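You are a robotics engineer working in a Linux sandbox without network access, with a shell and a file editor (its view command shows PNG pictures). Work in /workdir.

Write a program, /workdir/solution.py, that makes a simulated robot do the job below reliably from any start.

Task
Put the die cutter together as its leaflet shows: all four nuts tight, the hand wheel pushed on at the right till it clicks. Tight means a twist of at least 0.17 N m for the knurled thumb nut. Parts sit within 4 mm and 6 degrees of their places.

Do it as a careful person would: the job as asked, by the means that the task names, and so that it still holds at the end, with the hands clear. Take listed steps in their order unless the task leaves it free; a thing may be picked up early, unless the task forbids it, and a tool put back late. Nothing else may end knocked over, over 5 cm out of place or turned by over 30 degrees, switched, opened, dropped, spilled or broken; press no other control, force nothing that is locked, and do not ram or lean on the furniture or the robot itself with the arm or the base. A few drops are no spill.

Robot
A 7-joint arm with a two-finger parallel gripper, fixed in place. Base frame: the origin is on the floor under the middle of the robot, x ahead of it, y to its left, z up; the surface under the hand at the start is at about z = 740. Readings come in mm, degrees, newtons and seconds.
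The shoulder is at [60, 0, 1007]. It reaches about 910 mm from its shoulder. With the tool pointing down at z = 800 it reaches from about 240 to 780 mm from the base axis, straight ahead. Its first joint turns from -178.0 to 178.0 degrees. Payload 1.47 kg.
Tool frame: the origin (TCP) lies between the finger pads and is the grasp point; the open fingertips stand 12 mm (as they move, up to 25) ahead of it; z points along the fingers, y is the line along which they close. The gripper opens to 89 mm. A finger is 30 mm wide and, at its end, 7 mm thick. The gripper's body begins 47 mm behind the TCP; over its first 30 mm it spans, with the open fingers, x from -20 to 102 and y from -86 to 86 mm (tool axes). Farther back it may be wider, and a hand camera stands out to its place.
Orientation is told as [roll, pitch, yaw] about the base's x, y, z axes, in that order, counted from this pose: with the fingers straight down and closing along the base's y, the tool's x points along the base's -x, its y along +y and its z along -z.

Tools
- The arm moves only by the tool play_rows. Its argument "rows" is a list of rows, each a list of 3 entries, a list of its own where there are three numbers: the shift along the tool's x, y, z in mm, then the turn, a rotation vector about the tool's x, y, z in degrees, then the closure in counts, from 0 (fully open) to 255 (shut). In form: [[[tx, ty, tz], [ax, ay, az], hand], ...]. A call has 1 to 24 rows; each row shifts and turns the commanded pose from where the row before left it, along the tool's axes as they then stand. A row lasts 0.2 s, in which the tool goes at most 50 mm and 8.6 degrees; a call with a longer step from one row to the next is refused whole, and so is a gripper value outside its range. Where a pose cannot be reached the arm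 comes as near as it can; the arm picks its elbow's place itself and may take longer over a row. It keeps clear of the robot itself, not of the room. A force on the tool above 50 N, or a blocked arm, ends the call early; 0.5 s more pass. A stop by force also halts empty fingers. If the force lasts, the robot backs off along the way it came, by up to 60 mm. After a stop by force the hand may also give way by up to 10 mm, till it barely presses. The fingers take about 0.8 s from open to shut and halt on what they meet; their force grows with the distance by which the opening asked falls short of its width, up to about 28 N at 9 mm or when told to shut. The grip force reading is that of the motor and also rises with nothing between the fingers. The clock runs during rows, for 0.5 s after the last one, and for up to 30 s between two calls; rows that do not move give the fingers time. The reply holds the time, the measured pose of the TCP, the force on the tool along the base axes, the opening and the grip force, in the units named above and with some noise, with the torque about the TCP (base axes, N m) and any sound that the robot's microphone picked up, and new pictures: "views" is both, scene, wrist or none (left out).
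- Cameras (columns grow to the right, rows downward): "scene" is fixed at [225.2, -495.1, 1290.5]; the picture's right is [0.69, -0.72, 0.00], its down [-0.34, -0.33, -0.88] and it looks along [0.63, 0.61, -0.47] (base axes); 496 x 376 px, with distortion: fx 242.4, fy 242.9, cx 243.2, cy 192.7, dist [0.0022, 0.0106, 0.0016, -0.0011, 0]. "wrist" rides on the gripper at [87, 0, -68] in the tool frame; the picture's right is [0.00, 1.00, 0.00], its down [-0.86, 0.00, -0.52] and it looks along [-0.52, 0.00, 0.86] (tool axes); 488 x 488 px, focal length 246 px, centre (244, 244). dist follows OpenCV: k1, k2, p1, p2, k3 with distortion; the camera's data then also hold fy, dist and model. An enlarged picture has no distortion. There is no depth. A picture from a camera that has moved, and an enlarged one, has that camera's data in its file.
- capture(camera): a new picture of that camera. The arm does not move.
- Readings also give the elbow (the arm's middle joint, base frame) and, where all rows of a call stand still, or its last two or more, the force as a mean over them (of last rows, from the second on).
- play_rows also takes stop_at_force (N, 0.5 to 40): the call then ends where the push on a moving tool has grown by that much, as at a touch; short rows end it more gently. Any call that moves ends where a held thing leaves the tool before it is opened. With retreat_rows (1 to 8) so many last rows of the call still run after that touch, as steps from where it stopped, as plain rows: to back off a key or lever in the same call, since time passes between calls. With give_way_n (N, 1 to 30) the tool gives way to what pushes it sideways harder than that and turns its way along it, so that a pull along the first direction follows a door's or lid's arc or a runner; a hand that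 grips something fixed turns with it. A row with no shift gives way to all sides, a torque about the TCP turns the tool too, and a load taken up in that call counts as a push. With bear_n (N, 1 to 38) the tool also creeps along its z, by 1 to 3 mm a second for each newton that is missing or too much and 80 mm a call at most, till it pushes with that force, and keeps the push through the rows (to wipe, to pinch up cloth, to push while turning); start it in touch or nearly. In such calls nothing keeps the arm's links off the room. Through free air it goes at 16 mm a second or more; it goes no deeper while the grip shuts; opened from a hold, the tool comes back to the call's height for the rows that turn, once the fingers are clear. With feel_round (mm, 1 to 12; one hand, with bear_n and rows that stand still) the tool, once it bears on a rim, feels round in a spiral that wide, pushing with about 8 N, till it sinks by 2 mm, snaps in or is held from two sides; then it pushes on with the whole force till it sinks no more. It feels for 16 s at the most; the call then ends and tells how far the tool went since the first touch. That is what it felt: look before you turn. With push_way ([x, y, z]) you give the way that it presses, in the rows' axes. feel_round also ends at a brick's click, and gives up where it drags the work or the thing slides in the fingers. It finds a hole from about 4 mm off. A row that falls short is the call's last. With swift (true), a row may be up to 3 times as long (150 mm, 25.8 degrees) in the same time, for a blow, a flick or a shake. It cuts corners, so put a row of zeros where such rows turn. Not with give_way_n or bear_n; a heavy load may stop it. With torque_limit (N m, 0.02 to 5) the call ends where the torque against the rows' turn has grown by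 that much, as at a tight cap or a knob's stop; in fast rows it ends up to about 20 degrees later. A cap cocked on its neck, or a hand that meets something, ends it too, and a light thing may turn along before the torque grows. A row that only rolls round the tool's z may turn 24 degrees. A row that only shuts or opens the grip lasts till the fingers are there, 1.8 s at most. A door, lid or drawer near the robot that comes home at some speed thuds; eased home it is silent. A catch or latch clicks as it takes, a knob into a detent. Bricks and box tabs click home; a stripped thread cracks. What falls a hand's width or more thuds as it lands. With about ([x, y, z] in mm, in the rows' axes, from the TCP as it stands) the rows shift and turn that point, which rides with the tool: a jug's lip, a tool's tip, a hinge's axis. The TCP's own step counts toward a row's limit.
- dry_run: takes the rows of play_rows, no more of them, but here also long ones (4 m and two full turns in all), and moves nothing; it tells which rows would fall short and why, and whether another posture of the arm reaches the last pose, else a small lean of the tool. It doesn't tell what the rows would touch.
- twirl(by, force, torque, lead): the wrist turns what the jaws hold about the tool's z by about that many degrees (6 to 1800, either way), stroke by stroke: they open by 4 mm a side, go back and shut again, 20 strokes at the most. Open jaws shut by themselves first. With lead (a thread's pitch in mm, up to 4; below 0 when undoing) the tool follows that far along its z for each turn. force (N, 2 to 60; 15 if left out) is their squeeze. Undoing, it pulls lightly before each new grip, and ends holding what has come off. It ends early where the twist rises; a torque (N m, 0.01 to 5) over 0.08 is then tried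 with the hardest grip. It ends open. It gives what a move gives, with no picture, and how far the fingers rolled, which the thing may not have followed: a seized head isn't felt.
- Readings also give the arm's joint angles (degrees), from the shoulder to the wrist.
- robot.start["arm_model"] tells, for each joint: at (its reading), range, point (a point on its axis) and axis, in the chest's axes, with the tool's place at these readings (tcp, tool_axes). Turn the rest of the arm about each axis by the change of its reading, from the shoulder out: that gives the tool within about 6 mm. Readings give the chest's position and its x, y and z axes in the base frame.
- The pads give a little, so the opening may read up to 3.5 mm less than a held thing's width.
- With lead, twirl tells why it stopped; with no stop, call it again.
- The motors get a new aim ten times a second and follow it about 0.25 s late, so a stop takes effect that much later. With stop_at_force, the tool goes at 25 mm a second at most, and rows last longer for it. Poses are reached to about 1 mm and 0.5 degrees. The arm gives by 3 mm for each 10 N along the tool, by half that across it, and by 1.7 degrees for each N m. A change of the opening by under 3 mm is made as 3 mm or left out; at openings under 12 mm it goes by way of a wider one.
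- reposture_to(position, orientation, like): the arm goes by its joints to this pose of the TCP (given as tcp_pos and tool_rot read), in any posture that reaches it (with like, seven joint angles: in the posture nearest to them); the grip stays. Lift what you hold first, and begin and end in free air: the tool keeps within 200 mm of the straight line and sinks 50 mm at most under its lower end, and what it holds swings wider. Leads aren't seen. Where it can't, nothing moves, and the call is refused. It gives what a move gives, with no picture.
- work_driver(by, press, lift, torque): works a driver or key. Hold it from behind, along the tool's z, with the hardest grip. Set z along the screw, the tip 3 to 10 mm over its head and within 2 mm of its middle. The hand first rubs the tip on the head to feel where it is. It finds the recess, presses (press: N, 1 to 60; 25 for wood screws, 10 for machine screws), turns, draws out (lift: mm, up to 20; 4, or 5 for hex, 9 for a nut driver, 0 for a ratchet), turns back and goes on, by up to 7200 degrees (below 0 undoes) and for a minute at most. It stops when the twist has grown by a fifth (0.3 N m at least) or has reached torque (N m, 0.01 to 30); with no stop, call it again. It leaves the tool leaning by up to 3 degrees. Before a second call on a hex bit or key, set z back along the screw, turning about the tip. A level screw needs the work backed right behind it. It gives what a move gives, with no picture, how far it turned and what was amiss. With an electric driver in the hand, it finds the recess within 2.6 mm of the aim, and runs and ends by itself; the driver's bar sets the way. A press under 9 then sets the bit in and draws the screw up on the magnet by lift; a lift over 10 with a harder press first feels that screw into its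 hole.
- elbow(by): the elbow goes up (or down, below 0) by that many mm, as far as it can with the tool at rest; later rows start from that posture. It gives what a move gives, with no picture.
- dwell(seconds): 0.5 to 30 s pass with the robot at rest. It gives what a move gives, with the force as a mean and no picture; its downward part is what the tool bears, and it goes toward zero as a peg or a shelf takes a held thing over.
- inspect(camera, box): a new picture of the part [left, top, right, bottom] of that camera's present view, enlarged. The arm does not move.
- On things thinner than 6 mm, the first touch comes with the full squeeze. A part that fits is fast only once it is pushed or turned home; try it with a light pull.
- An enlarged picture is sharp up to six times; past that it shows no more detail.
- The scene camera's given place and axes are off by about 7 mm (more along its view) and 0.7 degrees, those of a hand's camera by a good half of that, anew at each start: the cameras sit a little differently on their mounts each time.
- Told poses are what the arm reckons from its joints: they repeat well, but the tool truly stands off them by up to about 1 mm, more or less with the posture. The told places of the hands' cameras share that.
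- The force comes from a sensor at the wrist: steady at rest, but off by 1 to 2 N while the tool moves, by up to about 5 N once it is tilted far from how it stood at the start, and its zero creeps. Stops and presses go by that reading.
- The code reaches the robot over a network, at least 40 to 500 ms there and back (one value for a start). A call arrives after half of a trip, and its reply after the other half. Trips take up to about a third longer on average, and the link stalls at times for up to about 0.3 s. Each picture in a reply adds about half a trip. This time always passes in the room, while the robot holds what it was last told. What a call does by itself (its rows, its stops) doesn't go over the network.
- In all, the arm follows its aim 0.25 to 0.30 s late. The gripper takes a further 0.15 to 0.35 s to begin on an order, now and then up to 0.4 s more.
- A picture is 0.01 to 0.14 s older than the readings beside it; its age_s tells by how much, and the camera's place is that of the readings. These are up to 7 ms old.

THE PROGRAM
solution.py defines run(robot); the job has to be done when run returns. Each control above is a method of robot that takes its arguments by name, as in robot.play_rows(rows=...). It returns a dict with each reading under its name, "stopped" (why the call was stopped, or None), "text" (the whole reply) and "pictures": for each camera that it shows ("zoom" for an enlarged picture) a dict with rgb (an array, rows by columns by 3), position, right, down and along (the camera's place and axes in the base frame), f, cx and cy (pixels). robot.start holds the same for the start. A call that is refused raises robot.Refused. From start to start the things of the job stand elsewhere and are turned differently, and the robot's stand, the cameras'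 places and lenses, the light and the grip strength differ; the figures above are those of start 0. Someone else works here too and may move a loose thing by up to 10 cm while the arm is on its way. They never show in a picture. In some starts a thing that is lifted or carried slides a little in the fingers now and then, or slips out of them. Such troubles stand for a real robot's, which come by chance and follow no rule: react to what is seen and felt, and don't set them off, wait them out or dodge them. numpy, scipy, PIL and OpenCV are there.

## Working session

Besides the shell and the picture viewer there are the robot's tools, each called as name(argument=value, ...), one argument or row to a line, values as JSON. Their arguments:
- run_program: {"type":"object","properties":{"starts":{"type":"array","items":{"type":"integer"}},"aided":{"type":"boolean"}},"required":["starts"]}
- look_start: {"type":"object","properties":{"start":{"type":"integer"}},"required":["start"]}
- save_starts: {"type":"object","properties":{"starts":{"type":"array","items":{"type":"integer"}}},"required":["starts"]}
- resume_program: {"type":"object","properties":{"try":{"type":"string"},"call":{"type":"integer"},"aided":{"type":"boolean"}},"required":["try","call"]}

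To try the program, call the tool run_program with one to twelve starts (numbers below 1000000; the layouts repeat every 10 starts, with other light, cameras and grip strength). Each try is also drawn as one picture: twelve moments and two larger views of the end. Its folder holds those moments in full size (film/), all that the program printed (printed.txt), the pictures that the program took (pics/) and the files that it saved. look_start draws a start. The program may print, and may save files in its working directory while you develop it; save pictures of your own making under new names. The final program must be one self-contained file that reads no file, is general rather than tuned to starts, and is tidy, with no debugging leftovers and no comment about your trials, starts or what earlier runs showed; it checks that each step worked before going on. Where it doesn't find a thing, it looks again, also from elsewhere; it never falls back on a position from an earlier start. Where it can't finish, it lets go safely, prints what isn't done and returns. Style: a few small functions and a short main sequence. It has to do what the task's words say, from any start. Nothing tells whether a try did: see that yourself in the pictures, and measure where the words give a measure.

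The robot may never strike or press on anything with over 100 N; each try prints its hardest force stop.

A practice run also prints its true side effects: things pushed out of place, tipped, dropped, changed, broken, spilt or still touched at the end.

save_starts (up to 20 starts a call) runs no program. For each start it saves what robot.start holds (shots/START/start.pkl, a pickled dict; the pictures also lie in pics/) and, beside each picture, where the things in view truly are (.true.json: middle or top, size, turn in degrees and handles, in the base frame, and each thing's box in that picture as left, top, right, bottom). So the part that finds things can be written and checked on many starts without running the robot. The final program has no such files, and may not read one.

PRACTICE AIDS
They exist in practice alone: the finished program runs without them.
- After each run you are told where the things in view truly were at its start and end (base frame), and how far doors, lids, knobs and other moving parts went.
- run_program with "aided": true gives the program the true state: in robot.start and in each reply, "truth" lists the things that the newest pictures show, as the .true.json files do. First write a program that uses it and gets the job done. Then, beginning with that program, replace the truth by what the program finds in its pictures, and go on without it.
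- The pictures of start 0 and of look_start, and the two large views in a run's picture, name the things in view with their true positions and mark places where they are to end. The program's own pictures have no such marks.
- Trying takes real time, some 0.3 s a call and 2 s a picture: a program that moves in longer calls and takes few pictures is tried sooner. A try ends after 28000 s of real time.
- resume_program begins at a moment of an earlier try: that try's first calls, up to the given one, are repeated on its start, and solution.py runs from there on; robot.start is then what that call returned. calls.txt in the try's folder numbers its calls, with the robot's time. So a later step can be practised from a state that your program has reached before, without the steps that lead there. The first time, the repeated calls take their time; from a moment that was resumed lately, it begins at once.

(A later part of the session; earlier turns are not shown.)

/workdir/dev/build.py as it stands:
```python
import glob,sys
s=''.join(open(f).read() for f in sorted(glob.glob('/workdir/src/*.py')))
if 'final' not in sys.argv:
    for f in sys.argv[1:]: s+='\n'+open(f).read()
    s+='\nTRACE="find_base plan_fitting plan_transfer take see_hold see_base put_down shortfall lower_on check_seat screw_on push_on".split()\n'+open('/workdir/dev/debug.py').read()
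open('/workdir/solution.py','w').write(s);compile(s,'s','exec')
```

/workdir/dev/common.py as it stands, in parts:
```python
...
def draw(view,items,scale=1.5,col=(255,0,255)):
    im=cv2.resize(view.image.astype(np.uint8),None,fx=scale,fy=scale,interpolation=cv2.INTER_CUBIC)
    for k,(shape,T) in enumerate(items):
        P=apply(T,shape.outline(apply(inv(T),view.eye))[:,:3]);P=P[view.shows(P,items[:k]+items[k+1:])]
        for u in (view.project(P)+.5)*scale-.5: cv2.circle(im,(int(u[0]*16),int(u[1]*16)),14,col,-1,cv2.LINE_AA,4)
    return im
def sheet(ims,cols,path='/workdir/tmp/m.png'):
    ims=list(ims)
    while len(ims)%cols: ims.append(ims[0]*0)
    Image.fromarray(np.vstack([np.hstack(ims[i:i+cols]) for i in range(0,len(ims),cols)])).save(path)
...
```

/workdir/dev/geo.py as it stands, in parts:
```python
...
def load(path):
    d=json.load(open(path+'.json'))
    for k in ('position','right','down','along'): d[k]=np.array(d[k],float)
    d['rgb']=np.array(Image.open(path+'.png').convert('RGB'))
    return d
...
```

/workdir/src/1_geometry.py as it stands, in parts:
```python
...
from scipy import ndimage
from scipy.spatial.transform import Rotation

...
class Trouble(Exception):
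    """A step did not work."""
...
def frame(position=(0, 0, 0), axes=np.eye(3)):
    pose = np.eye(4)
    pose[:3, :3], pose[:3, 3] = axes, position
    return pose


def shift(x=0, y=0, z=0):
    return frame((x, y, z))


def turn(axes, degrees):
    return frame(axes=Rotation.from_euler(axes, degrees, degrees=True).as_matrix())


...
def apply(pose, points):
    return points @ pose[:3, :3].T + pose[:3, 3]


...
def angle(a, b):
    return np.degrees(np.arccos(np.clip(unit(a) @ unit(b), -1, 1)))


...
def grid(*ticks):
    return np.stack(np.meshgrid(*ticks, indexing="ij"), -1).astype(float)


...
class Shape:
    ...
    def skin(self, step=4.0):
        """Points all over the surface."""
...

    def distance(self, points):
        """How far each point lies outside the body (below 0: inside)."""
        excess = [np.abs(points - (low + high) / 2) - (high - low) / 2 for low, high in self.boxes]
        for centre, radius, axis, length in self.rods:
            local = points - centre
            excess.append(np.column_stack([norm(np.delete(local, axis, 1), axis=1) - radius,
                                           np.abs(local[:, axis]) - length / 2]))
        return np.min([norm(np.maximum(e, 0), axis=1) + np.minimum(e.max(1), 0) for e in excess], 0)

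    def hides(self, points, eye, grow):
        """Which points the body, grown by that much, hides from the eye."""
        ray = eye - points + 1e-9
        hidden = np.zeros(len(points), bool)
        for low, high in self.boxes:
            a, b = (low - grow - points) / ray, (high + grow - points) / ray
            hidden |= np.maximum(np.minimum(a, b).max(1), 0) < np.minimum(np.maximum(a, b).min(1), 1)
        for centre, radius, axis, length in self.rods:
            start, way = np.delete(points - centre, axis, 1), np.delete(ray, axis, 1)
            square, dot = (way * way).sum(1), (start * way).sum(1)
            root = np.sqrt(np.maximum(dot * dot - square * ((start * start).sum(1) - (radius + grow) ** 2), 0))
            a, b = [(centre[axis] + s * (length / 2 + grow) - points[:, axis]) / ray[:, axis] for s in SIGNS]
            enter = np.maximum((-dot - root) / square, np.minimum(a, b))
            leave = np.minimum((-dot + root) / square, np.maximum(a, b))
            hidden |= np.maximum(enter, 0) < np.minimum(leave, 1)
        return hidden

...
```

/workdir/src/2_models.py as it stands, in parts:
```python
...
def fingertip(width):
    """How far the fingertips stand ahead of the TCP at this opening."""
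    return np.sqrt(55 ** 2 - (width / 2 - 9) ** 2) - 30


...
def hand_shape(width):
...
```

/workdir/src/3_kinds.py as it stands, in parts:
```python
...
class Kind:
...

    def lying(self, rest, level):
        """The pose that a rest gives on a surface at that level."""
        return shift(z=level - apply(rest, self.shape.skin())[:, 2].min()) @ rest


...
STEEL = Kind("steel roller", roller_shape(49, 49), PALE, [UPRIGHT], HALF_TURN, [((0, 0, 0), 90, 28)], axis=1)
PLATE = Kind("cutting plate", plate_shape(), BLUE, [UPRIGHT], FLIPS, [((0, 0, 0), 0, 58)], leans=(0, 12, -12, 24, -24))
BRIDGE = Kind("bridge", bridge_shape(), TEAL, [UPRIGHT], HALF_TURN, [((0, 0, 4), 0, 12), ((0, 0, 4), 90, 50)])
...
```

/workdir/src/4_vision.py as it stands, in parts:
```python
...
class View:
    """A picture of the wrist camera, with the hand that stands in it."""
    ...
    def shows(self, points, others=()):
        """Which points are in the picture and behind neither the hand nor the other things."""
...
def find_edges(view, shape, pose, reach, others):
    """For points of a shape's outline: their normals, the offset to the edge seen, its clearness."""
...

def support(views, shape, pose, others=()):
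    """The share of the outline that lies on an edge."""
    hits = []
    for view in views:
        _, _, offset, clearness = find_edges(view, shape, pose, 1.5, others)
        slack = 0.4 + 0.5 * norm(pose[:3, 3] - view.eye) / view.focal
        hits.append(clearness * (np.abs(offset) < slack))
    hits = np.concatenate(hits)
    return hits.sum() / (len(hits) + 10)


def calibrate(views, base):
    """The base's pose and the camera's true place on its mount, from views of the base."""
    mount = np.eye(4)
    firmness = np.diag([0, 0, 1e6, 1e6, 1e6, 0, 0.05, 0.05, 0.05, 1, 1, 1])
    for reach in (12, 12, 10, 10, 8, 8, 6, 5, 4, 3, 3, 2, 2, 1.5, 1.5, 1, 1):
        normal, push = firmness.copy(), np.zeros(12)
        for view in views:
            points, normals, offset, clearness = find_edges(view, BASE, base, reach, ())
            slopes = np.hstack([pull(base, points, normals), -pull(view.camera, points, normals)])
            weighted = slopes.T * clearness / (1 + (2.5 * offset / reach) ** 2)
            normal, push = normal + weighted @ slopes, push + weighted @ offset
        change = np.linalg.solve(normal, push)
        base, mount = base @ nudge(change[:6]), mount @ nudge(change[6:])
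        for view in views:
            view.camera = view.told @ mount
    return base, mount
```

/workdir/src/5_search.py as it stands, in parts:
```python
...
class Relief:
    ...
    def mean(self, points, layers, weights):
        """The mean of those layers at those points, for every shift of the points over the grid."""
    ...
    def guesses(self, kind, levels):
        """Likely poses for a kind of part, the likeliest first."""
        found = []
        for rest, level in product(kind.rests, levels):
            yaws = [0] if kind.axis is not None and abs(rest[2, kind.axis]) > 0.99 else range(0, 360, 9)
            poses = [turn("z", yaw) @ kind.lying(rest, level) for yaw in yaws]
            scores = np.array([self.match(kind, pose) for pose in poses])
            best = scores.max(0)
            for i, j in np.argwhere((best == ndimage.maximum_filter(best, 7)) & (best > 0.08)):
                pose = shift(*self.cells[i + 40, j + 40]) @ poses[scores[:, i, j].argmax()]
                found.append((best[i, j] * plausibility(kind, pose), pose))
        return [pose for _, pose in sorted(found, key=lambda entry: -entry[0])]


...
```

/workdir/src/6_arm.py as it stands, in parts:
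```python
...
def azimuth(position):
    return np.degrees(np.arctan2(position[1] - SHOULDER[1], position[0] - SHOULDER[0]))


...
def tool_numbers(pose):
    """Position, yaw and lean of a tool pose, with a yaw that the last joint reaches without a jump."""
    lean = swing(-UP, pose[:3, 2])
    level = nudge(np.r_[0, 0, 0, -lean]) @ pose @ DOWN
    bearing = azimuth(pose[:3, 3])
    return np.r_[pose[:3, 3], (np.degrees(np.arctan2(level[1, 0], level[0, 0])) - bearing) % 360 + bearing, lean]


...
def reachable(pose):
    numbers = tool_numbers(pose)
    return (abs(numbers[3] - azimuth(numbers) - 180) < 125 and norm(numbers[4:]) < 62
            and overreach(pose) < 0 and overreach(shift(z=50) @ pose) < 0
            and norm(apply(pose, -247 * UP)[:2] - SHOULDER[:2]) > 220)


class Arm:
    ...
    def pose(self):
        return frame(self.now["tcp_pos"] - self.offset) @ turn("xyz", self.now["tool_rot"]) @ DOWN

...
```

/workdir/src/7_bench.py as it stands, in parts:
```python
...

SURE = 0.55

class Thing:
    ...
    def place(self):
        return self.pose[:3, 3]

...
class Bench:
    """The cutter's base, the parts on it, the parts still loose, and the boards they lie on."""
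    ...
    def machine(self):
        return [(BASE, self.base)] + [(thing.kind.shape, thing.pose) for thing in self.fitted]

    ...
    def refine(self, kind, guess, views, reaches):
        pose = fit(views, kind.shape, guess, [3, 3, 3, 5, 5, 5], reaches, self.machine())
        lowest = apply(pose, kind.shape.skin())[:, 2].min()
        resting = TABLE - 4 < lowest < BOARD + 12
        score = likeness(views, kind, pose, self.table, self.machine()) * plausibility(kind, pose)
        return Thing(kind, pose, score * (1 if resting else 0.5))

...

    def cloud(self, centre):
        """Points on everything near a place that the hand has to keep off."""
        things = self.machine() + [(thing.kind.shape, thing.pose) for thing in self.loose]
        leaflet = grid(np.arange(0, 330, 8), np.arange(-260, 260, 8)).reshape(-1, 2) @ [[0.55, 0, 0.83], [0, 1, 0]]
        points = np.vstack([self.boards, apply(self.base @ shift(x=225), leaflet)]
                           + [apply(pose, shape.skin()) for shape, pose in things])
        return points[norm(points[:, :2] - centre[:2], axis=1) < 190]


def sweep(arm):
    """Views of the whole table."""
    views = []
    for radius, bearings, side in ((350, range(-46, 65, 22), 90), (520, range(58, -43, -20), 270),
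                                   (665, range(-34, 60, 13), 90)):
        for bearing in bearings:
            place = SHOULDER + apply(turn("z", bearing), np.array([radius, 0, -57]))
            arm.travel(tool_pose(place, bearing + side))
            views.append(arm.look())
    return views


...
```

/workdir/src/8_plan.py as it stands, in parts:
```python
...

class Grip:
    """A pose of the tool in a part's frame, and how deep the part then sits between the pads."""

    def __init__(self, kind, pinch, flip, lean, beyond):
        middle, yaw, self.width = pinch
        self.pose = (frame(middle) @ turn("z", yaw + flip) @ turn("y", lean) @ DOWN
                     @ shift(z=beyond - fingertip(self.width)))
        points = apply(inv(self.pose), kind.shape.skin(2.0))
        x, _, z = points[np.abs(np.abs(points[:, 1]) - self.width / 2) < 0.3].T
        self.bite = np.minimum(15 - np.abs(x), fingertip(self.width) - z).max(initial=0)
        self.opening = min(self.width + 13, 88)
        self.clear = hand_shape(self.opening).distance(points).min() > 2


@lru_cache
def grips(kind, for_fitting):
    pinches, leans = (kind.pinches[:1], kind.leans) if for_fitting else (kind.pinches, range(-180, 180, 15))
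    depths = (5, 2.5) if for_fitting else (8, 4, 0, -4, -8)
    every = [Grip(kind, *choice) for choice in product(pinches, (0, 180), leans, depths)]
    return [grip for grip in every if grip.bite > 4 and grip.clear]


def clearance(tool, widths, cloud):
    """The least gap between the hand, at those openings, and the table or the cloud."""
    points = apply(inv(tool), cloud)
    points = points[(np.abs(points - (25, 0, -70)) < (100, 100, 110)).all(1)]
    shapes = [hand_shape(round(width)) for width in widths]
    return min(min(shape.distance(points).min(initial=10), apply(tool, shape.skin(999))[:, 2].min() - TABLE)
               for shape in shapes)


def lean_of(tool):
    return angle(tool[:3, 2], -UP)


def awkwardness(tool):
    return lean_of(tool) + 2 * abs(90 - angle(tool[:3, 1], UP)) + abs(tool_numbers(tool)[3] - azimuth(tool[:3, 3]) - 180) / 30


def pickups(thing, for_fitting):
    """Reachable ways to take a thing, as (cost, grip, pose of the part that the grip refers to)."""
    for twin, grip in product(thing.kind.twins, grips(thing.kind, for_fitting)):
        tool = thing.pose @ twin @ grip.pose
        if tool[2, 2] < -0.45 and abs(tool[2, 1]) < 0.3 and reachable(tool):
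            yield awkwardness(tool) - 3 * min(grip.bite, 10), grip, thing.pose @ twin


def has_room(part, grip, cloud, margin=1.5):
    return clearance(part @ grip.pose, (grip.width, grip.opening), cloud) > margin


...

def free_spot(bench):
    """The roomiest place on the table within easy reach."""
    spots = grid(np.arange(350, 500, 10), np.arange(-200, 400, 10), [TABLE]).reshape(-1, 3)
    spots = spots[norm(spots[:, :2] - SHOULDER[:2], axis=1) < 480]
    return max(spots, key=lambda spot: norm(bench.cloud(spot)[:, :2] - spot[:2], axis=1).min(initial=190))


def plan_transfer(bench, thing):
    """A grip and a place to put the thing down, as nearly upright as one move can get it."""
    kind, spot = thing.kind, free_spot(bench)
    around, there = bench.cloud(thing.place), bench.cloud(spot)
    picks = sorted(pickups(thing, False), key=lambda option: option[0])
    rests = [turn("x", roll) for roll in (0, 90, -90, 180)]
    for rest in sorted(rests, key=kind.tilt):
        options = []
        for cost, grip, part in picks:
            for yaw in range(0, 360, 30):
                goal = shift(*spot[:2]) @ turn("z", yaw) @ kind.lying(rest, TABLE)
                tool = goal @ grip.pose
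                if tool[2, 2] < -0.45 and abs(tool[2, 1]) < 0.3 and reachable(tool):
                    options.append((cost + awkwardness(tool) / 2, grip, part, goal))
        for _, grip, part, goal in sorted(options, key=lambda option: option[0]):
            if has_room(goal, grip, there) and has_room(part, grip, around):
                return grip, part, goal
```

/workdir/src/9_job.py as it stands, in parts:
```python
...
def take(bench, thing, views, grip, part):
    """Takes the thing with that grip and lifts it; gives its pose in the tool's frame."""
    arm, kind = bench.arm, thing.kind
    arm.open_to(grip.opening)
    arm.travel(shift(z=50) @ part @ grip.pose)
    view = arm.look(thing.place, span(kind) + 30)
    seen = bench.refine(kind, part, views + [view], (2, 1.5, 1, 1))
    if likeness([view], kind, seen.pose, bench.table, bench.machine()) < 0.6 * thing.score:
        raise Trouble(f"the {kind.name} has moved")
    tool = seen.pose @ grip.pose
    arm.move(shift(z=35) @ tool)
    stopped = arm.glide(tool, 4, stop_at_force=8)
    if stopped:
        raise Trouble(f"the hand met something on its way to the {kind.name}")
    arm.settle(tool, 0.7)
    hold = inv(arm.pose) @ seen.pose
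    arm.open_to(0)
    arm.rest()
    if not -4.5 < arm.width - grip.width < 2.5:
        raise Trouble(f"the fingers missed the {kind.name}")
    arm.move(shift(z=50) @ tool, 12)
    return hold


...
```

```bash
cd /workdir && tail -n +11 /tmp/bash_jobs.1000/10b944fbf43c/stdout; cat /tmp/bash_jobs.1000/10b944fbf43c/stderr | tail; export OMP_NUM_THREADS=1 OPENBLAS_NUM_THREADS=1; timeout 200 python -u -m cProfile -s tottime dev/t6.py "[0]" | head -50
```

```text
start 0
  direct tall block [ 717.   45.  764.    0.   -0. -133.] lean 0 bite 9.0 short 4.5
  direct tall block [ 707.  -40.  764.    1.    0. -137.] lean 1 bite 9.0 short 4.5
  direct drive roller [ 667. -172.  762.   -0.   -0.   -1.] lean 0 bite 7.2 short 0.0
  direct cutting plate [ 700.  204.  760.   -1.    0. -179.] lean 1 bite 8.0 short 3.5
  transfer short block [582. 503. 759.   0.  -0.  -8.] w 76 bite 14.7 [262.  15.  -2.   0.] -> [350. 220. 758.   0.   0. -60.] [210.   7. -13.   0.] 16 s
  direct short block [350. 220. 758.   0.   0. -60.] lean 0 bite 9.0 short 0.0
  direct short block [ 391.   95.  759.   -0.    0. -123.] lean 1 bite 9.0 short 0.0
  direct steel roller [ 731. -173.  763.   -2.   -0.   -1.] lean 2 bite 7.2 short 0.0
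  direct cap [342. 358. 746.   3.  -0. -58.] lean 3 bite 9.5 short 4.5
  direct cap [ 641.  382.  755.    2.    0. -127.] lean 2 bite 9.5 short 4.5
  transfer bridge [748. 298. 762.  -0.   0. -85.] w 50 bite 15.0 [185.   1. -15.   0.] -> [350. 180. 754.   0.   0. -60.] [210.   7. -13.   0.] 16 s
  direct bridge [350. 180. 754.   0.   0. -60.] lean 0 bite 12.0 short 0.0
  direct nut [ 421. -127.  748.    2.   -1.   -0.] lean 2 bite 9.5 short 0.0
  direct nut [398.   4. 747.   0.  -2.  -0.] lean 2 bite 9.5 short 0.0
  direct nut [ 525. -202.  755.   -1.    0.   -0.] lean 1 bite 9.5 short 0.0
  direct nut [ 462. -156.  747.   -0.   -1.    0.] lean 1 bite 9.5 short 0.0
  direct hand wheel [ 594. -172.  772.    1.    0.   -1.] lean 21 bite 6.4 short 0.0
   44 s
start 1
  transfer short block [774. -54. 760.   1.  -0. -68.] w 76 bite 14.7 [202.   5. -15.   0.] -> [380. 190. 758.   0.   0. -60.] [210.   7. -13.   0.] 5 s
  direct steel roller [ 784. -220.  762.   -1.    0.   -7.] lean 15 bite 7.2 short 0.0
  transfer cap [668. 396. 753.   4.   7. 121.] w 76 bite 7.6 [212.  -0. -13.   0.] -> [380. 190. 746.   0.   0. 120.] [210.   7. -13.   0.] 6 s
  transfer bridge [828. 306. 762.   3.   0.  69.] w 50 bite 5.9 [159. -20. -53.   0.] -> [380. 190. 754.   0.   0. 180.] [270.  60.  -0.   0.] 3 s
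  transfer nut [491. -34. 748.   2.  -0.  -0.] w 22 bite 8.6 [150.  -6. -13.   0.] -> [ 380.  190.  747.    0.    0. -150.] [210.   7. -13.   0.] 54 s
  direct hand wheel [ 649. -207.  775.   -4.   -0.   -5.] lean 16 bite 6.4 short 0.0
   74 s
start 2
  transfer tall block [ 649.   -8.  753.   76.   -2. -173.] w 76 bite 7.0 [97. 14.  4. -0.] -> [390. 270. 747.  90.   0. -60.] [210.   0.   0.  -0.] 73 s
  transfer tall block [390. 270. 747.  90.   0. -60.] w 76 bite 7.9 [210.  23. -39.   0.] -> [390. 270. 763.   0.   0. -60.] [210. -23.  39.   0.] 4 s
  FAIL cutting plate [728. 271. 760.  -1.   0. 180.]
  transfer short block [612. 530. 761.  -0.   1. 176.] w 14 bite 12.3 [176.  -2. -31.   0.] -> [ 390.  270.  759.    0.    0. -150.] [210.  15. -26.   0.] 3 s
  transfer short block [629. 185. 753. 103.   2. -12.] w 76 bite 8.7 [78. -1.  2.  0.] -> [390. 270. 747.  90.   0. 120.] [210.   7. -13.   0.] 35 s
  transfer short block [390. 270. 747.  90.   0. 120.] w 76 bite 7.5 [210. -15.  26.   0.] -> [390. 270. 758.   0.   0. 150.] [240.  52. -30.   0.] 4 s
  direct steel roller [ 774. -115.  761.   -1.    0.    1.] lean 15 bite 7.2 short 0.0
  transfer cap [738.  94. 747.   4.   1. -80.] w 76 bite 6.0 [190.   1.  -4.   0.] -> [370. 140. 746.   0.   0. -60.] [210.  -0.   0.   0.] 6 s
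  transfer bridge [779. 380. 762.   0.   0. 123.] w 50 bite 14.6 [213.  16. -25.   0.] -> [370. 140. 754.   0.   0. -90.] [180.  -0. -30.   0.] 3 s
  direct hand wheel [ 637. -117.  774.   -4.    0.    1.] lean 16 bite 6.4 short 0.0
   144 s
start 0
  direct tall block [ 717.   45.  764.    0.   -0. -133.] lean 0 bite 9.0 short 4.5
  direct tall block [ 707.  -40.  764.    1.    0. -137.] lean 1 bite 9.0 short 4.5
  direct drive roller [ 667. -172.  762.   -0.   -0.   -1.] lean 0 bite 7.2 short 0.0
  direct cutting plate [ 700.  204.  760.   -1.    0. -179.] lean 1 bite 8.0 short 3.5
  transfer short block [582. 503. 759.   0.  -0.  -8.] w 76 bite 14.7 [262.  15.  -2.   0.] -> [350. 220. 758.   0.   0. -60.] [210.   7. -13.   0.] 15 s
  direct short block [350. 220. 758.   0.   0. -60.] lean 0 bite 9.0 short 0.0
  direct short block [ 391.   95.  759.   -0.    0. -123.] lean 1 bite 9.0 short 0.0
  direct steel roller [ 731. -173.  763.   -2.   -0.   -1.] lean 2 bite 7.2 short 0.0
  direct cap [342. 358. 746.   3.  -0. -58.] lean 3 bite 9.5 short 4.5
  direct cap [ 641.  382.  755.    2.    0. -127.] lean 2 bite 9.5 short 4.5
  transfer bridge [748. 298. 762.  -0.   0. -85.] w 50 bite 15.0 [185.   1. -15.   0.] -> [350. 180. 754.   0.   0. -60.] [210.   7. -13.   0.] 14 s
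  direct bridge [350. 180. 754.   0.   0. -60.] lean 0 bite 12.0 short 0.0
  direct nut [ 421. -127.  748.    2.   -1.   -0.] lean 2 bite 9.5 short 0.0
  direct nut [398.   4. 747.   0.  -2.  -0.] lean 2 bite 9.5 short 0.0
  direct nut [ 525. -202.  755.   -1.    0.   -0.] lean 1 bite 9.5 short 0.0
  direct nut [ 462. -156.  747.   -0.   -1.    0.] lean 1 bite 9.5 short 0.0
  direct hand wheel [ 594. -172.  772.    1.    0.   -1.] lean 21 bite 6.4 short 0.0
   41 s
         2330013 function calls (2310355 primitive calls) in 41.967 seconds

   Ordered by: internal time

   ncalls  tottime  percall  cumtime  percall filename:lineno(function)
    82053   16.985    0.000   16.985    0.000 {method 'reduce' of 'numpy.ufunc' objects}
     1742    8.081    0.005   25.122    0.014 1_geometry.py:124(distance)
    56427    3.400    0.000    9.672    0.000 _linalg.py:2623(norm)
     1595    2.655    0.002    8.557    0.005 7_bench.py:73(cloud)
    34663    2.187    0.000    2.187    0.000 1_geometry.py:52(apply)
     1677    1.020    0.001    1.089    0.001 shape_base.py:220(vstack)
     1542    0.748    0.000    9.612    0.006 8_plan.py:75(<lambda>)
     1256    0.587    0.000   17.181    0.014 8_plan.py:7(__init__)
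     9627    0.312    0.000    0.443    0.000 _index_tricks_impl.py:344(__getitem__)
     4226    0.280    0.000    0.411    0.000 1_geometry.py:37(turn)
      243    0.274    0.001   10.291    0.042 8_plan.py:26(clearance)
     4804    0.217    0.000    0.663    0.000 numeric.py:1556(cross)
    19445    0.167    0.000    0.221    0.000 _twodim_base_impl.py:176(eye)
    28824    0.162    0.000    0.241    0.000 numeric.py:1420(normalize_axis_tuple)
    21128    0.160    0.000    0.483    0.000 1_geometry.py:56(unit)
     4804    0.155    0.000    0.232    0.000 1_geometry.py:41(nudge)
     4804    0.145    0.000    2.067    0.000 6_arm.py:18(tool_numbers)
      729    0.144    0.000    9.682    0.013 8_plan.py:31(<genexpr>)
     4147    0.132    0.000    0.164    0.000 _stride_tricks_impl.py:340(_broadcast_to)
   214792    0.130    0.000    0.130    0.000 {built-in method builtins.isinstance}
    18259    0.129    0.000    0.343    0.000 1_geometry.py:27(frame)
    70/68    0.116    0.002    0.123    0.002 {built-in method _imp.create_dynamic}
     8106    0.115    0.000    0.617    0.000 1_geometry.py:60(angle)
    14412    0.112    0.000    0.404    0.000 numeric.py:1482(moveaxis)
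      394    0.091    0.000    0.091    0.000 {built-in method marshal.loads}
    25644    0.088    0.000   10.159    0.000 {method 'max' of 'numpy.ndarray' objects}
```

```bash
cd /workdir && cat > dev/sub.py <<'E'
import glob
def sub(a,b,f=None):
    fs=[x for x in ([f] if f else sorted(glob.glob('/workdir/src/*.py'))) if a in open(x).read()]
    assert len(fs)==1,(fs,a[:80]);s=open(fs[0]).read();assert s.count(a)==1,(s.count(a),a[:80]);open(fs[0],'w').write(s.replace(a,b))
def swap(start,end,new,f=None):
    fs=[x for x in ([f] if f else sorted(glob.glob('/workdir/src/*.py'))) if start in open(x).read()]
    assert len(fs)==1,(fs,start);s=open(fs[0]).read();a=s.index(start);b=s.index(end,a+1) if end else len(s);open(fs[0],'w').write(s[:a]+new+s[b:])
E
python - <<'E'
import sys;sys.path.insert(0,'dev')
from sub import *
swap('    def distance(','    def hides(','''    def distance(self, points):
        """How far each point lies outside the body (below 0: inside)."""
        columns = np.ascontiguousarray(points.T)
        excess = [np.abs(columns - (low + high)[:, None] / 2) - (high - low)[:, None] / 2 for low, high in self.boxes]
        for centre, radius, axis, length in self.rods:
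            local = columns - centre[:, None]
            excess.append(np.array([np.hypot(*np.delete(local, axis, 0)) - radius, np.abs(local[axis]) - length / 2]))
        return np.min([norm(np.maximum(e, 0), axis=0) + np.minimum(e.max(0), 0) for e in excess], 0)

''')
sub('''            yaws = [0] if kind.axis is not None and abs(rest[2, kind.axis]) > 0.99 else range(0, 360, 9)
            poses = [turn("z", yaw) @ kind.lying(rest, level) for yaw in yaws]
''','''            poses = [turn("z", yaw) @ kind.lying(rest, level) for yaw in np.arange(0, kind.period(rest), 9)]
''')
sub('''    def lying(self''','''    def period(self, rest):
        """The least turn about the vertical after which the part, lying so, looks the same."""
        return next(yaw for yaw in (15, 180, 360)
                    if any(np.allclose(turn("z", yaw) @ rest, rest @ twin) for twin in self.twins))

    def lying(self''')
sub('[((0, 0, 0), 0, 58)], leans','[((x, 0, 0), 0, 58) for x in (0, 35)], leans')
sub('''    return (abs(numbers[3] - azimuth(numbers) - 180) < 125 and norm(numbers[4:]) < 62''','''    return (abs(numbers[3] - azimuth(numbers) - 180) < 160 - 0.7 * norm(numbers[4:]) and norm(numbers[4:]) < 62''')
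sub('from scipy.spatial.transform','from scipy.spatial import KDTree\nfrom scipy.spatial.transform')
swap('    def cloud(','def sweep','''    def cloud(self, centre, radius=190):
        """Points on everything near a place that the hand has to keep off."""
        things = self.machine() + [(thing.kind.shape, thing.pose) for thing in self.loose]
        leaflet = grid(np.arange(0, 330, 8), np.arange(-260, 260, 8)).reshape(-1, 2) @ [[0.55, 0, 0.83], [0, 1, 0]]
        points = np.vstack([self.boards, apply(self.base @ shift(x=225), leaflet)]
                           + [apply(pose, shape.skin()) for shape, pose in things])
        return points[norm(points[:, :2] - centre[:2], axis=1) < radius]


''')
swap('def free_spot','def plan_transfer','''def free_spot(bench):
    """The roomiest place on the table within easy reach."""
    spots = grid(np.arange(360, 500, 10), np.arange(-200, 400, 10), [TABLE]).reshape(-1, 3)
    spots = spots[norm(spots[:, :2] - SHOULDER[:2], axis=1) < 480]
    return spots[KDTree(bench.cloud(spots.mean(0), 600)[:, :2]).query(spots[:, :2])[0].argmax()]


''')
swap('class Grip','def lean_of','''class Grip:
    """A pose of the tool in a part's frame, and how deep the part then sits between the pads."""

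    def __init__(self, kind, pinch, flip, lean, beyond, gap):
        middle, yaw, self.width = pinch
        self.opening = min(self.width + 2 * gap, 88)
        self.pose = (frame(middle) @ turn("z", yaw + flip) @ turn("y", lean) @ DOWN
                     @ shift(z=beyond - fingertip(self.width)))
        points = apply(inv(self.pose), kind.shape.skin(2.0))
        x, _, z = points[np.abs(np.abs(points[:, 1]) - self.width / 2) < 0.3].T
        self.bite = np.minimum(15 - np.abs(x), fingertip(self.width) - z).max(initial=0)
        self.fits = self.bite > 4 and hand_shape(self.opening).distance(points[::3]).min() > 2
        self.cost = -3 * min(self.bite, 10) - 3 * gap


@lru_cache
def grips(kind, for_fitting):
    pinches, leans = (kind.pinches[:1], kind.leans) if for_fitting else (kind.pinches, range(-180, 180, 15))
    depths = (5, 2.5) if for_fitting else (8, 4, 0, -4, -8)
    every = [Grip(kind, *choice) for choice in product(pinches, (0, 180), leans, depths, (6.5, 3.5))]
    return [grip for grip in every if grip.fits]


def clearance(tool, widths, cloud):
    """The least gap between the hand, at those openings, and the table or the cloud."""
    x, y, z = apply(inv(tool), cloud).T
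    points = np.column_stack([x, y, z])[(np.abs(y) < 95) & (z < 30) & (np.abs(x) < np.where(z < -42, 120, 25))]
    shapes = [hand_shape(round(width)) for width in widths]
    return min(min(shape.distance(points).min(initial=5), apply(tool, shape.skin(999))[:, 2].min() - TABLE)
               for shape in shapes)


''')
sub('awkwardness(tool) - 3 * min(grip.bite, 10), grip','awkwardness(tool) + grip.cost, grip')
swap('def plan_transfer',None,'''def plan_transfer(bench, thing):
    """A grip and a place to put the thing down, as nearly upright as one move can get it."""
    kind, spot = thing.kind, free_spot(bench)
    around, there = bench.cloud(thing.place), bench.cloud(spot)
    picks = sorted(pickups(thing, False), key=lambda option: option[0])
    for rest in sorted([turn("x", roll) for roll in (0, 90, -90, 180)], key=kind.tilt):
        goals = [shift(*spot[:2]) @ turn("z", yaw) @ kind.lying(rest, TABLE) for yaw in range(0, 360, 30)]
        options = [(cost + lean_of(rest @ grip.pose), grip, part) for cost, grip, part in picks
                   if is_handy(rest @ grip.pose)]
        for _, grip, part in sorted(options, key=lambda option: option[0]):
            if has_room(part, grip, around):
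                for goal in sorted(goals, key=lambda goal: twist(goal @ grip.pose))[:4]:
                    if reachable(goal @ grip.pose) and has_room(goal, grip, there):
                        return grip, part, goal

''')
swap('def awkwardness','def pickups','''def twist(tool):
    """How far the last joint is turned from the middle of its range."""
    return abs(tool_numbers(tool)[3] - azimuth(tool[:3, 3]) - 180)


def is_handy(tool):
    """Whether the tool points more or less down, with the fingers side by side."""
    return lean_of(tool) < 62 and abs(tool[2, 1]) < 0.3


def awkwardness(tool):
    return lean_of(tool) + 2 * abs(90 - angle(tool[:3, 1], UP)) + twist(tool) / 30


''')
sub('''        if tool[2, 2] < -0.45 and abs(tool[2, 1]) < 0.3 and reachable(tool):''','''        if is_handy(tool) and reachable(tool):''')
E
export OMP_NUM_THREADS=1 OPENBLAS_NUM_THREADS=1; (timeout 500 python dev/t6.py "[1,2,3,4]" > tmp/o1 & timeout 500 python dev/t6.py "[5,6,7,8,9]" > tmp/o2; wait); cat tmp/o1 tmp/o2 | grep -v "wheel\|direct steel" | tr -s ' ' | sed 's/\. / /g;s/\.\]/]/g'
```

```text
start 1
 transfer short block [774 -54 760 1 -0 -68] w 76 bite 14.7 [202 5 -15 0] -> [380 190 758 0 0 -60] [210 7 -13 0] 3 s
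 transfer cap [668 396 753 4 7 121] w 76 bite 7.6 [212 -0 -13 0] -> [380 190 746 0 0 120] [210 7 -13 0] 2 s
 transfer bridge [828 306 762 3 0 69] w 50 bite 5.9 [159 -20 -53 0] -> [380 190 754 0 0 180] [270 60 -0 0] 2 s
 9 s
start 2
 transfer tall block [ 649 -8 753 76 -2 -173] w 76 bite 7.0 [97 14 4 -0] -> [390 270 747 90 0 -60] [210 0 0 -0] 6 s
 transfer tall block [390 270 747 90 0 -60] w 76 bite 7.9 [210 23 -39 0] -> [390 270 763 0 0 -60] [210 -23 39 0] 1 s
 FAIL cutting plate [728 271 760 -1 0 180]
 transfer short block [612 530 761 -0 1 176] w 14 bite 12.3 [176 -2 -31 0] -> [ 390 270 759 0 0 -150] [210 15 -26 0] 1 s
 transfer short block [629 185 753 103 2 -12] w 76 bite 8.7 [78 -1 2 0] -> [390 270 747 90 0 120] [210 7 -13 0] 4 s
 transfer short block [390 270 747 90 0 120] w 76 bite 7.5 [210 -15 26 0] -> [390 270 758 0 0 150] [240 52 -30 0] 1 s
 transfer cap [738 94 747 4 1 -80] w 76 bite 6.0 [190 1 -4 0] -> [370 140 746 0 0 -60] [210 -0 0 0] 1 s
 transfer bridge [779 380 762 0 0 123] w 50 bite 14.6 [213 16 -25 0] -> [370 140 754 0 0 -90] [180 -0 -30 0] 0 s
 21 s
start 3
 FAIL cutting plate [ 736 270 760 -0 0 -180]
 transfer cap [ 662 373 755 2 -0 -164] w 76 bite 7.6 [286 13 4 -0] -> [390 170 746 0 0 120] [210 7 -13 0] 1 s
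 transfer bridge [816 367 760 5 1 75] w 50 bite 5.9 [166 -14 -53 0] -> [390 170 754 0 0 60] [150 -30 -52 0] 0 s
 FAIL nut [ 664 620 751 76 0 -180]
 7 s
start 4
 transfer bridge [770 294 761 1 0 147] w 50 bite 14.6 [237 25 -16 0] -> [360 340 754 0 0 150] [240 26 -15 0] 0 s
 3 s
start 5
 transfer tall block [662 80 747 90 -0 -3] w 76 bite 11.0 [267 0 -0 0] -> [360 280 747 90 0 -60] [210 0 0 -0] 5 s
 transfer tall block [360 280 747 90 0 -60] w 76 bite 7.9 [210 23 -39 0] -> [360 280 763 0 0 -30] [240 -39 23 0] 1 s
 8 s
start 6
 FAIL cutting plate [ 700 320 759 0 0 -180]
 transfer cap [ 465 611 746 -0 0 -134] w 14 bite 6.5 [226 11 -10 0] -> [ 360 280 746 0 0 -150] [210 7 -13 0] 2 s
 transfer bridge [ 680 513 761 0 -1 -167] w 12 bite 12.0 [193 6 -29 0] -> [ 360 280 754 0 0 -150] [210 15 -26 0] 2 s
 11 s
start 7
 FAIL cutting plate [753 178 760 -0 -0 3]
 transfer short block [769 -12 760 -1 -0 10] w 76 bite 14.0 [100 -1 -0 0] -> [370 30 758 0 0 90] [180 0 0 -0] 3 s
 transfer bridge [812 324 762 0 -1 127] w 50 bite 14.6 [216 18 -23 0] -> [400 120 754 0 0 120] [210 15 -26 0] 0 s
 9 s
start 8
 transfer cap [603 505 747 4 0 -23] w 76 bite 7.6 [247 17 -7 0] -> [360 160 746 0 0 -60] [210 7 -13 0] 1 s
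 transfer cap [725 448 755 -2 0 53] w 14 bite 5.9 [234 23 -19 0] -> [360 160 746 0 0 0] [180 -0 -30 0] 1 s
 transfer bridge [ 783 347 760 -1 -4 -177] w 12 bite 12.0 [183 3 -26 0] -> [360 160 754 0 0 180] [180 -0 -30 0] 0 s
 transfer nut [462 20 747 0 1 0] w 22 bite 4.6 [210 8 -12 0] -> [ 360 160 747 0 0 -150] [210 7 -13 0] 9 s
 15 s
start 9
 transfer cap [750 373 753 0 0 48] w 14 bite 5.9 [227 22 -20 0] -> [360 180 746 0 0 60] [240 26 -15 0] 1 s
 transfer bridge [604 550 754 -0 0 34] w 12 bite 14.0 [215 8 -12 0] -> [360 180 754 0 0 30] [210 7 -13 0] 0 s
 5 s
```

```bash
cd /workdir && cat > dev/t7.py <<'E'
exec(open('/workdir/dev/common.py').read())
KN={k.name:k for k,_ in STEPS}
d=pickle.load(open(f'tmp/stock3.pkl','rb'));B=Bench.__new__(Bench);B.base=d['base'];B.boards=d['boards'];B.fitted=[];B.loose=[Thing(KN[n],p,sc) for n,p,sc in d['loose']]
print([(t.kind.name,t.place.round(),round(t.score,2)) for t in B.loose if t.kind is NUT])
th=[t for t in B.loose if t.kind is PLATE][0];B.loose.remove(th)
print(len(grips(PLATE,True)),len(grips(PLATE,False)),len(list(pickups(th,True))))
c=B.cloud(th.place)
for cost,g,part in list(pickups(th,True))[:8]:
    T=part@g.pose;dd=hand_shape(round(g.opening)).distance(apply(inv(T),c));print(tool_numbers(T).round(),g.opening,dd.min().round(1),c[dd.argmin()])
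cal=pickle.load(open('tmp/cal.pkl','rb'));L=pickle.load(open(f'runs/008_start3/log.pkl','rb'));V=[View(l['pic'],89,cal[3][1]) for l in L[:20]]
t=[t for t in B.loose if t.kind is NUT and t.place[1]>600][0]
sheet([draw(v,[(NUT.shape,t.pose)]) for v in V if v.shows(t.place[None])[0]][:3],3)
E
python dev/t7.py
```

```text
[('nut', array([587., -88., 755.]), np.float32(0.75)), ('nut', array([ 568., -132.,  756.]), np.float32(0.72)), ('nut', array([ 415., -102.,  748.]), np.float32(0.69)), ('nut', array([664., 620., 751.]), np.float32(0.61))]
40 616 16
[732. 270. 776. 180.   0. -12.   0.] 71.0 6.6 [722.   227.57 748.  ]
[732. 270. 776. 180.   0. -12.   0.] 65.0 5.1 [722.   231.57 748.  ]
[732. 270. 778. 180.   0. -12.   0.] 71.0 9.1 [722.   227.57 748.  ]
[732. 270. 778. 180.   0. -12.   0.] 65.0 7.6 [722.   231.57 748.  ]
[729. 270. 775. 180.   0. -24.   0.] 71.0 3.9 [722.   227.57 748.  ]
[729. 270. 775. 180.   0. -24.   0.] 65.0 2.8 [722.   231.57 748.  ]
[728. 270. 777. 180.   0. -24.   0.] 71.0 6.0 [722.   227.57 748.  ]
[728. 270. 777. 180.   0. -24.   0.] 65.0 4.7 [722.   231.57 748.  ]
```

View /workdir/tmp/m.png

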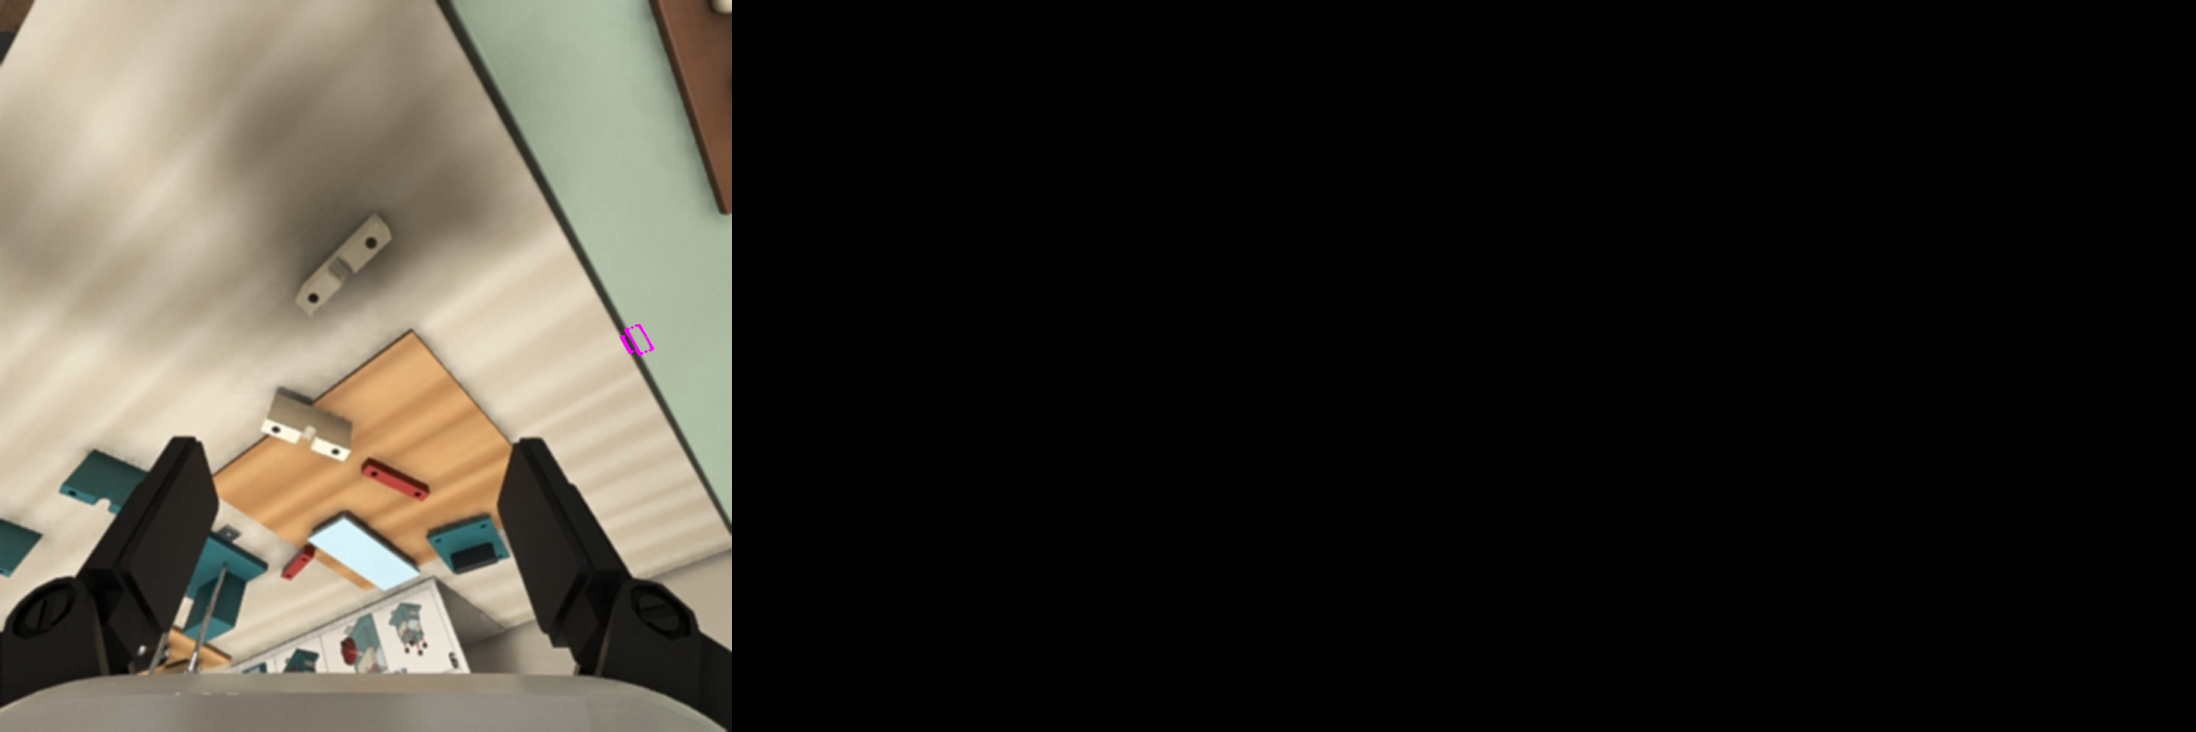

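```bash
cd /workdir && python - <<'E'
import sys;sys.path.insert(0,'dev')
from sub import *
sub('leans=(0, 12, -12, 24, -24)','leans=(0, 4, -4, 8, -8)')
sub('depths = (5, 2.5) if for_fitting else (8, 4, 0, -4, -8)','depths = (5, 3, 1.2) if for_fitting else (8, 4, 1, -2, -5, -8)')
sub('''                for goal in sorted(goals, key=lambda goal: twist(goal @ grip.pose))[:4]:
                    if reachable(goal @ grip.pose) and has_room(goal, grip, there):''','''                for goal in sorted(goals, key=lambda goal: twist(goal @ grip.pose))[:4]:
                    if reachable(goal @ grip.pose) and has_room(shift(z=2) @ goal, grip, there):''')
swap('def support(','def calibrate','''def support(views, shape, pose, others=()):
    """The share of the outline that lies on an edge; edges of a rare direction count for more."""
    hits, total = 0, 3
    for view in views:
        _, normals, offset, clearness = find_edges(view, shape, pose, 1.5, others)
        slack = 0.4 + 0.5 * norm(pose[:3, 3] - view.eye) / view.focal
        bins = np.round(np.arctan2(*(normals @ view.camera[:3, :2]).T) / np.pi * 8).astype(int) % 8
        weights = np.bincount(bins)[bins] ** -0.4
        hits, total = hits + weights @ (clearness * (np.abs(offset) < slack)), total + weights.sum()
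    return hits / total


''')
sub('''        return Thing(kind, pose, score * (1 if resting else 0.5))''','''        return Thing(kind, pose, score * (1 if resting and len(views) > 1 else 0.6))''')
sub('SURE = 0.55','SURE = 0.45')
sub('''    if stopped:
        raise Trouble(f"the hand met''','''    if stopped and arm.pose[2, 3] < tool[2, 3] + 2.5:
        tool = shift(z=arm.pose[2, 3] + 1 - tool[2, 3]) @ tool
    elif stopped:
        raise Trouble(f"the hand met''')
E
export OMP_NUM_THREADS=1 OPENBLAS_NUM_THREADS=1; timeout 500 python dev/t6.py "[2,3,6,7]" | grep "plate" ; python dev/build.py
```

```text
  transfer cutting plate [ 736.  270.  760.   -0.    0. -180.] w 58 bite 4.0 [180.   0. -15.   0.] -> [ 390.  170.  743.    0.    0. -150.] [210.   7. -13.   0.] 3 s
```

run_program(
  starts=[0],
)

```text
start 0: the program ran to its end; ended at 691 s after 421 calls; force stops 0; side effects: dc roller is still touched; picture: runs/009_start0/film.png
truly, at the start (base frame, mm): tall bearing block middle [717.0, 44.0, 763.0], turned 137.0 degrees; tall bearing block middle [707.0, -41.0, 763.0], turned -48.0 degrees; short bearing block middle [582.0, 503.0, 758.0], turned 83.0 degrees; short bearing block middle [391.0, 95.0, 758.0], turned -34.0 degrees; bearing cap middle [641.0, 382.0, 754.0], turned 143.0 degrees; bearing cap middle [342.0, 358.0, 746.0], turned -148.0 degrees; cutting plate middle [701.0, 204.0, 759.0], turned -89.0 degrees; top bridge middle [748.0, 298.0, 761.0], turned -175.0 degrees; black drive roller middle [667.0, -180.0, 762.0], turned -1.0 degrees; steel top roller middle [732.0, -174.0, 762.0], turned -1.0 degrees; hand wheel middle [595.0, -182.0, 775.0], turned -73.0 degrees; knurled thumb nut middle [398.0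, 3.0, 747.0], turned -134.0 degrees; knurled thumb nut middle [421.0, -127.0, 747.0], turned -94.0 degrees; knurled thumb nut middle [525.0, -202.0, 755.0], turned 89.0 degrees; knurled thumb nut middle [462.0, -156.0, 747.0], turned -12.0 degrees; wide parts board middle [640.0, 278.0, 748.0], turned -89.0 degrees
truly, at the end (base frame, mm): tall bearing block middle [565.0, -11.0, 775.0], turned 90.0 degrees; tall bearing block middle [566.0, 71.0, 775.0], turned -90.0 degrees; short bearing block middle [565.0, 71.0, 816.0], turned 90.0 degrees; short bearing block middle [565.0, -11.0, 816.0], turned -90.0 degrees; bearing cap middle [641.0, 382.0, 754.0], turned 143.0 degrees; bearing cap middle [342.0, 358.0, 746.0], turned -148.0 degrees; cutting plate middle [566.0, 30.0, 809.0], turned -90.0 degrees; black drive roller middle [566.0, 23.0, 792.0], turned 0.0 degrees; steel top roller middle [565.0, 29.0, 831.0], turned -149.0 degrees; hand wheel middle [594.0, -182.0, 775.0], turned -73.0 degrees; knurled thumb nut middle [398.0, 3.0, 747.0], turned -134.0 degrees; knurled thumb nut middle [421.0, -127.0, 747.0], turned -94.0 degrees; knurled thumb nut middle [524.0, -202.0, 755.0], turned 89.0 degrees; knurled thumb nut middle [462.0, -156.0, 747.0], turned -12.0 degrees; narrow parts board middle [631.0, -182.0, 745.0], turned -91.0 degrees; wide parts board middle [640.0, 278.0, 748.0], turned -89.0 degrees
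on.py", line 1033, in run
    lower_on(bench, kind, grip, hold, place)
    ~~~~~~~~^^^^^^^^^^^^^^^^^^^^^^^^^^^^^^^^
  File "solution.py", line 1060, in g
    try: r = f(*a, **k)
             ~^^^^^^^^^
  File "solution.py", line 1014, in lower_on
    raise Trouble("stuck")
<run_path>.Trouble: stuck
```

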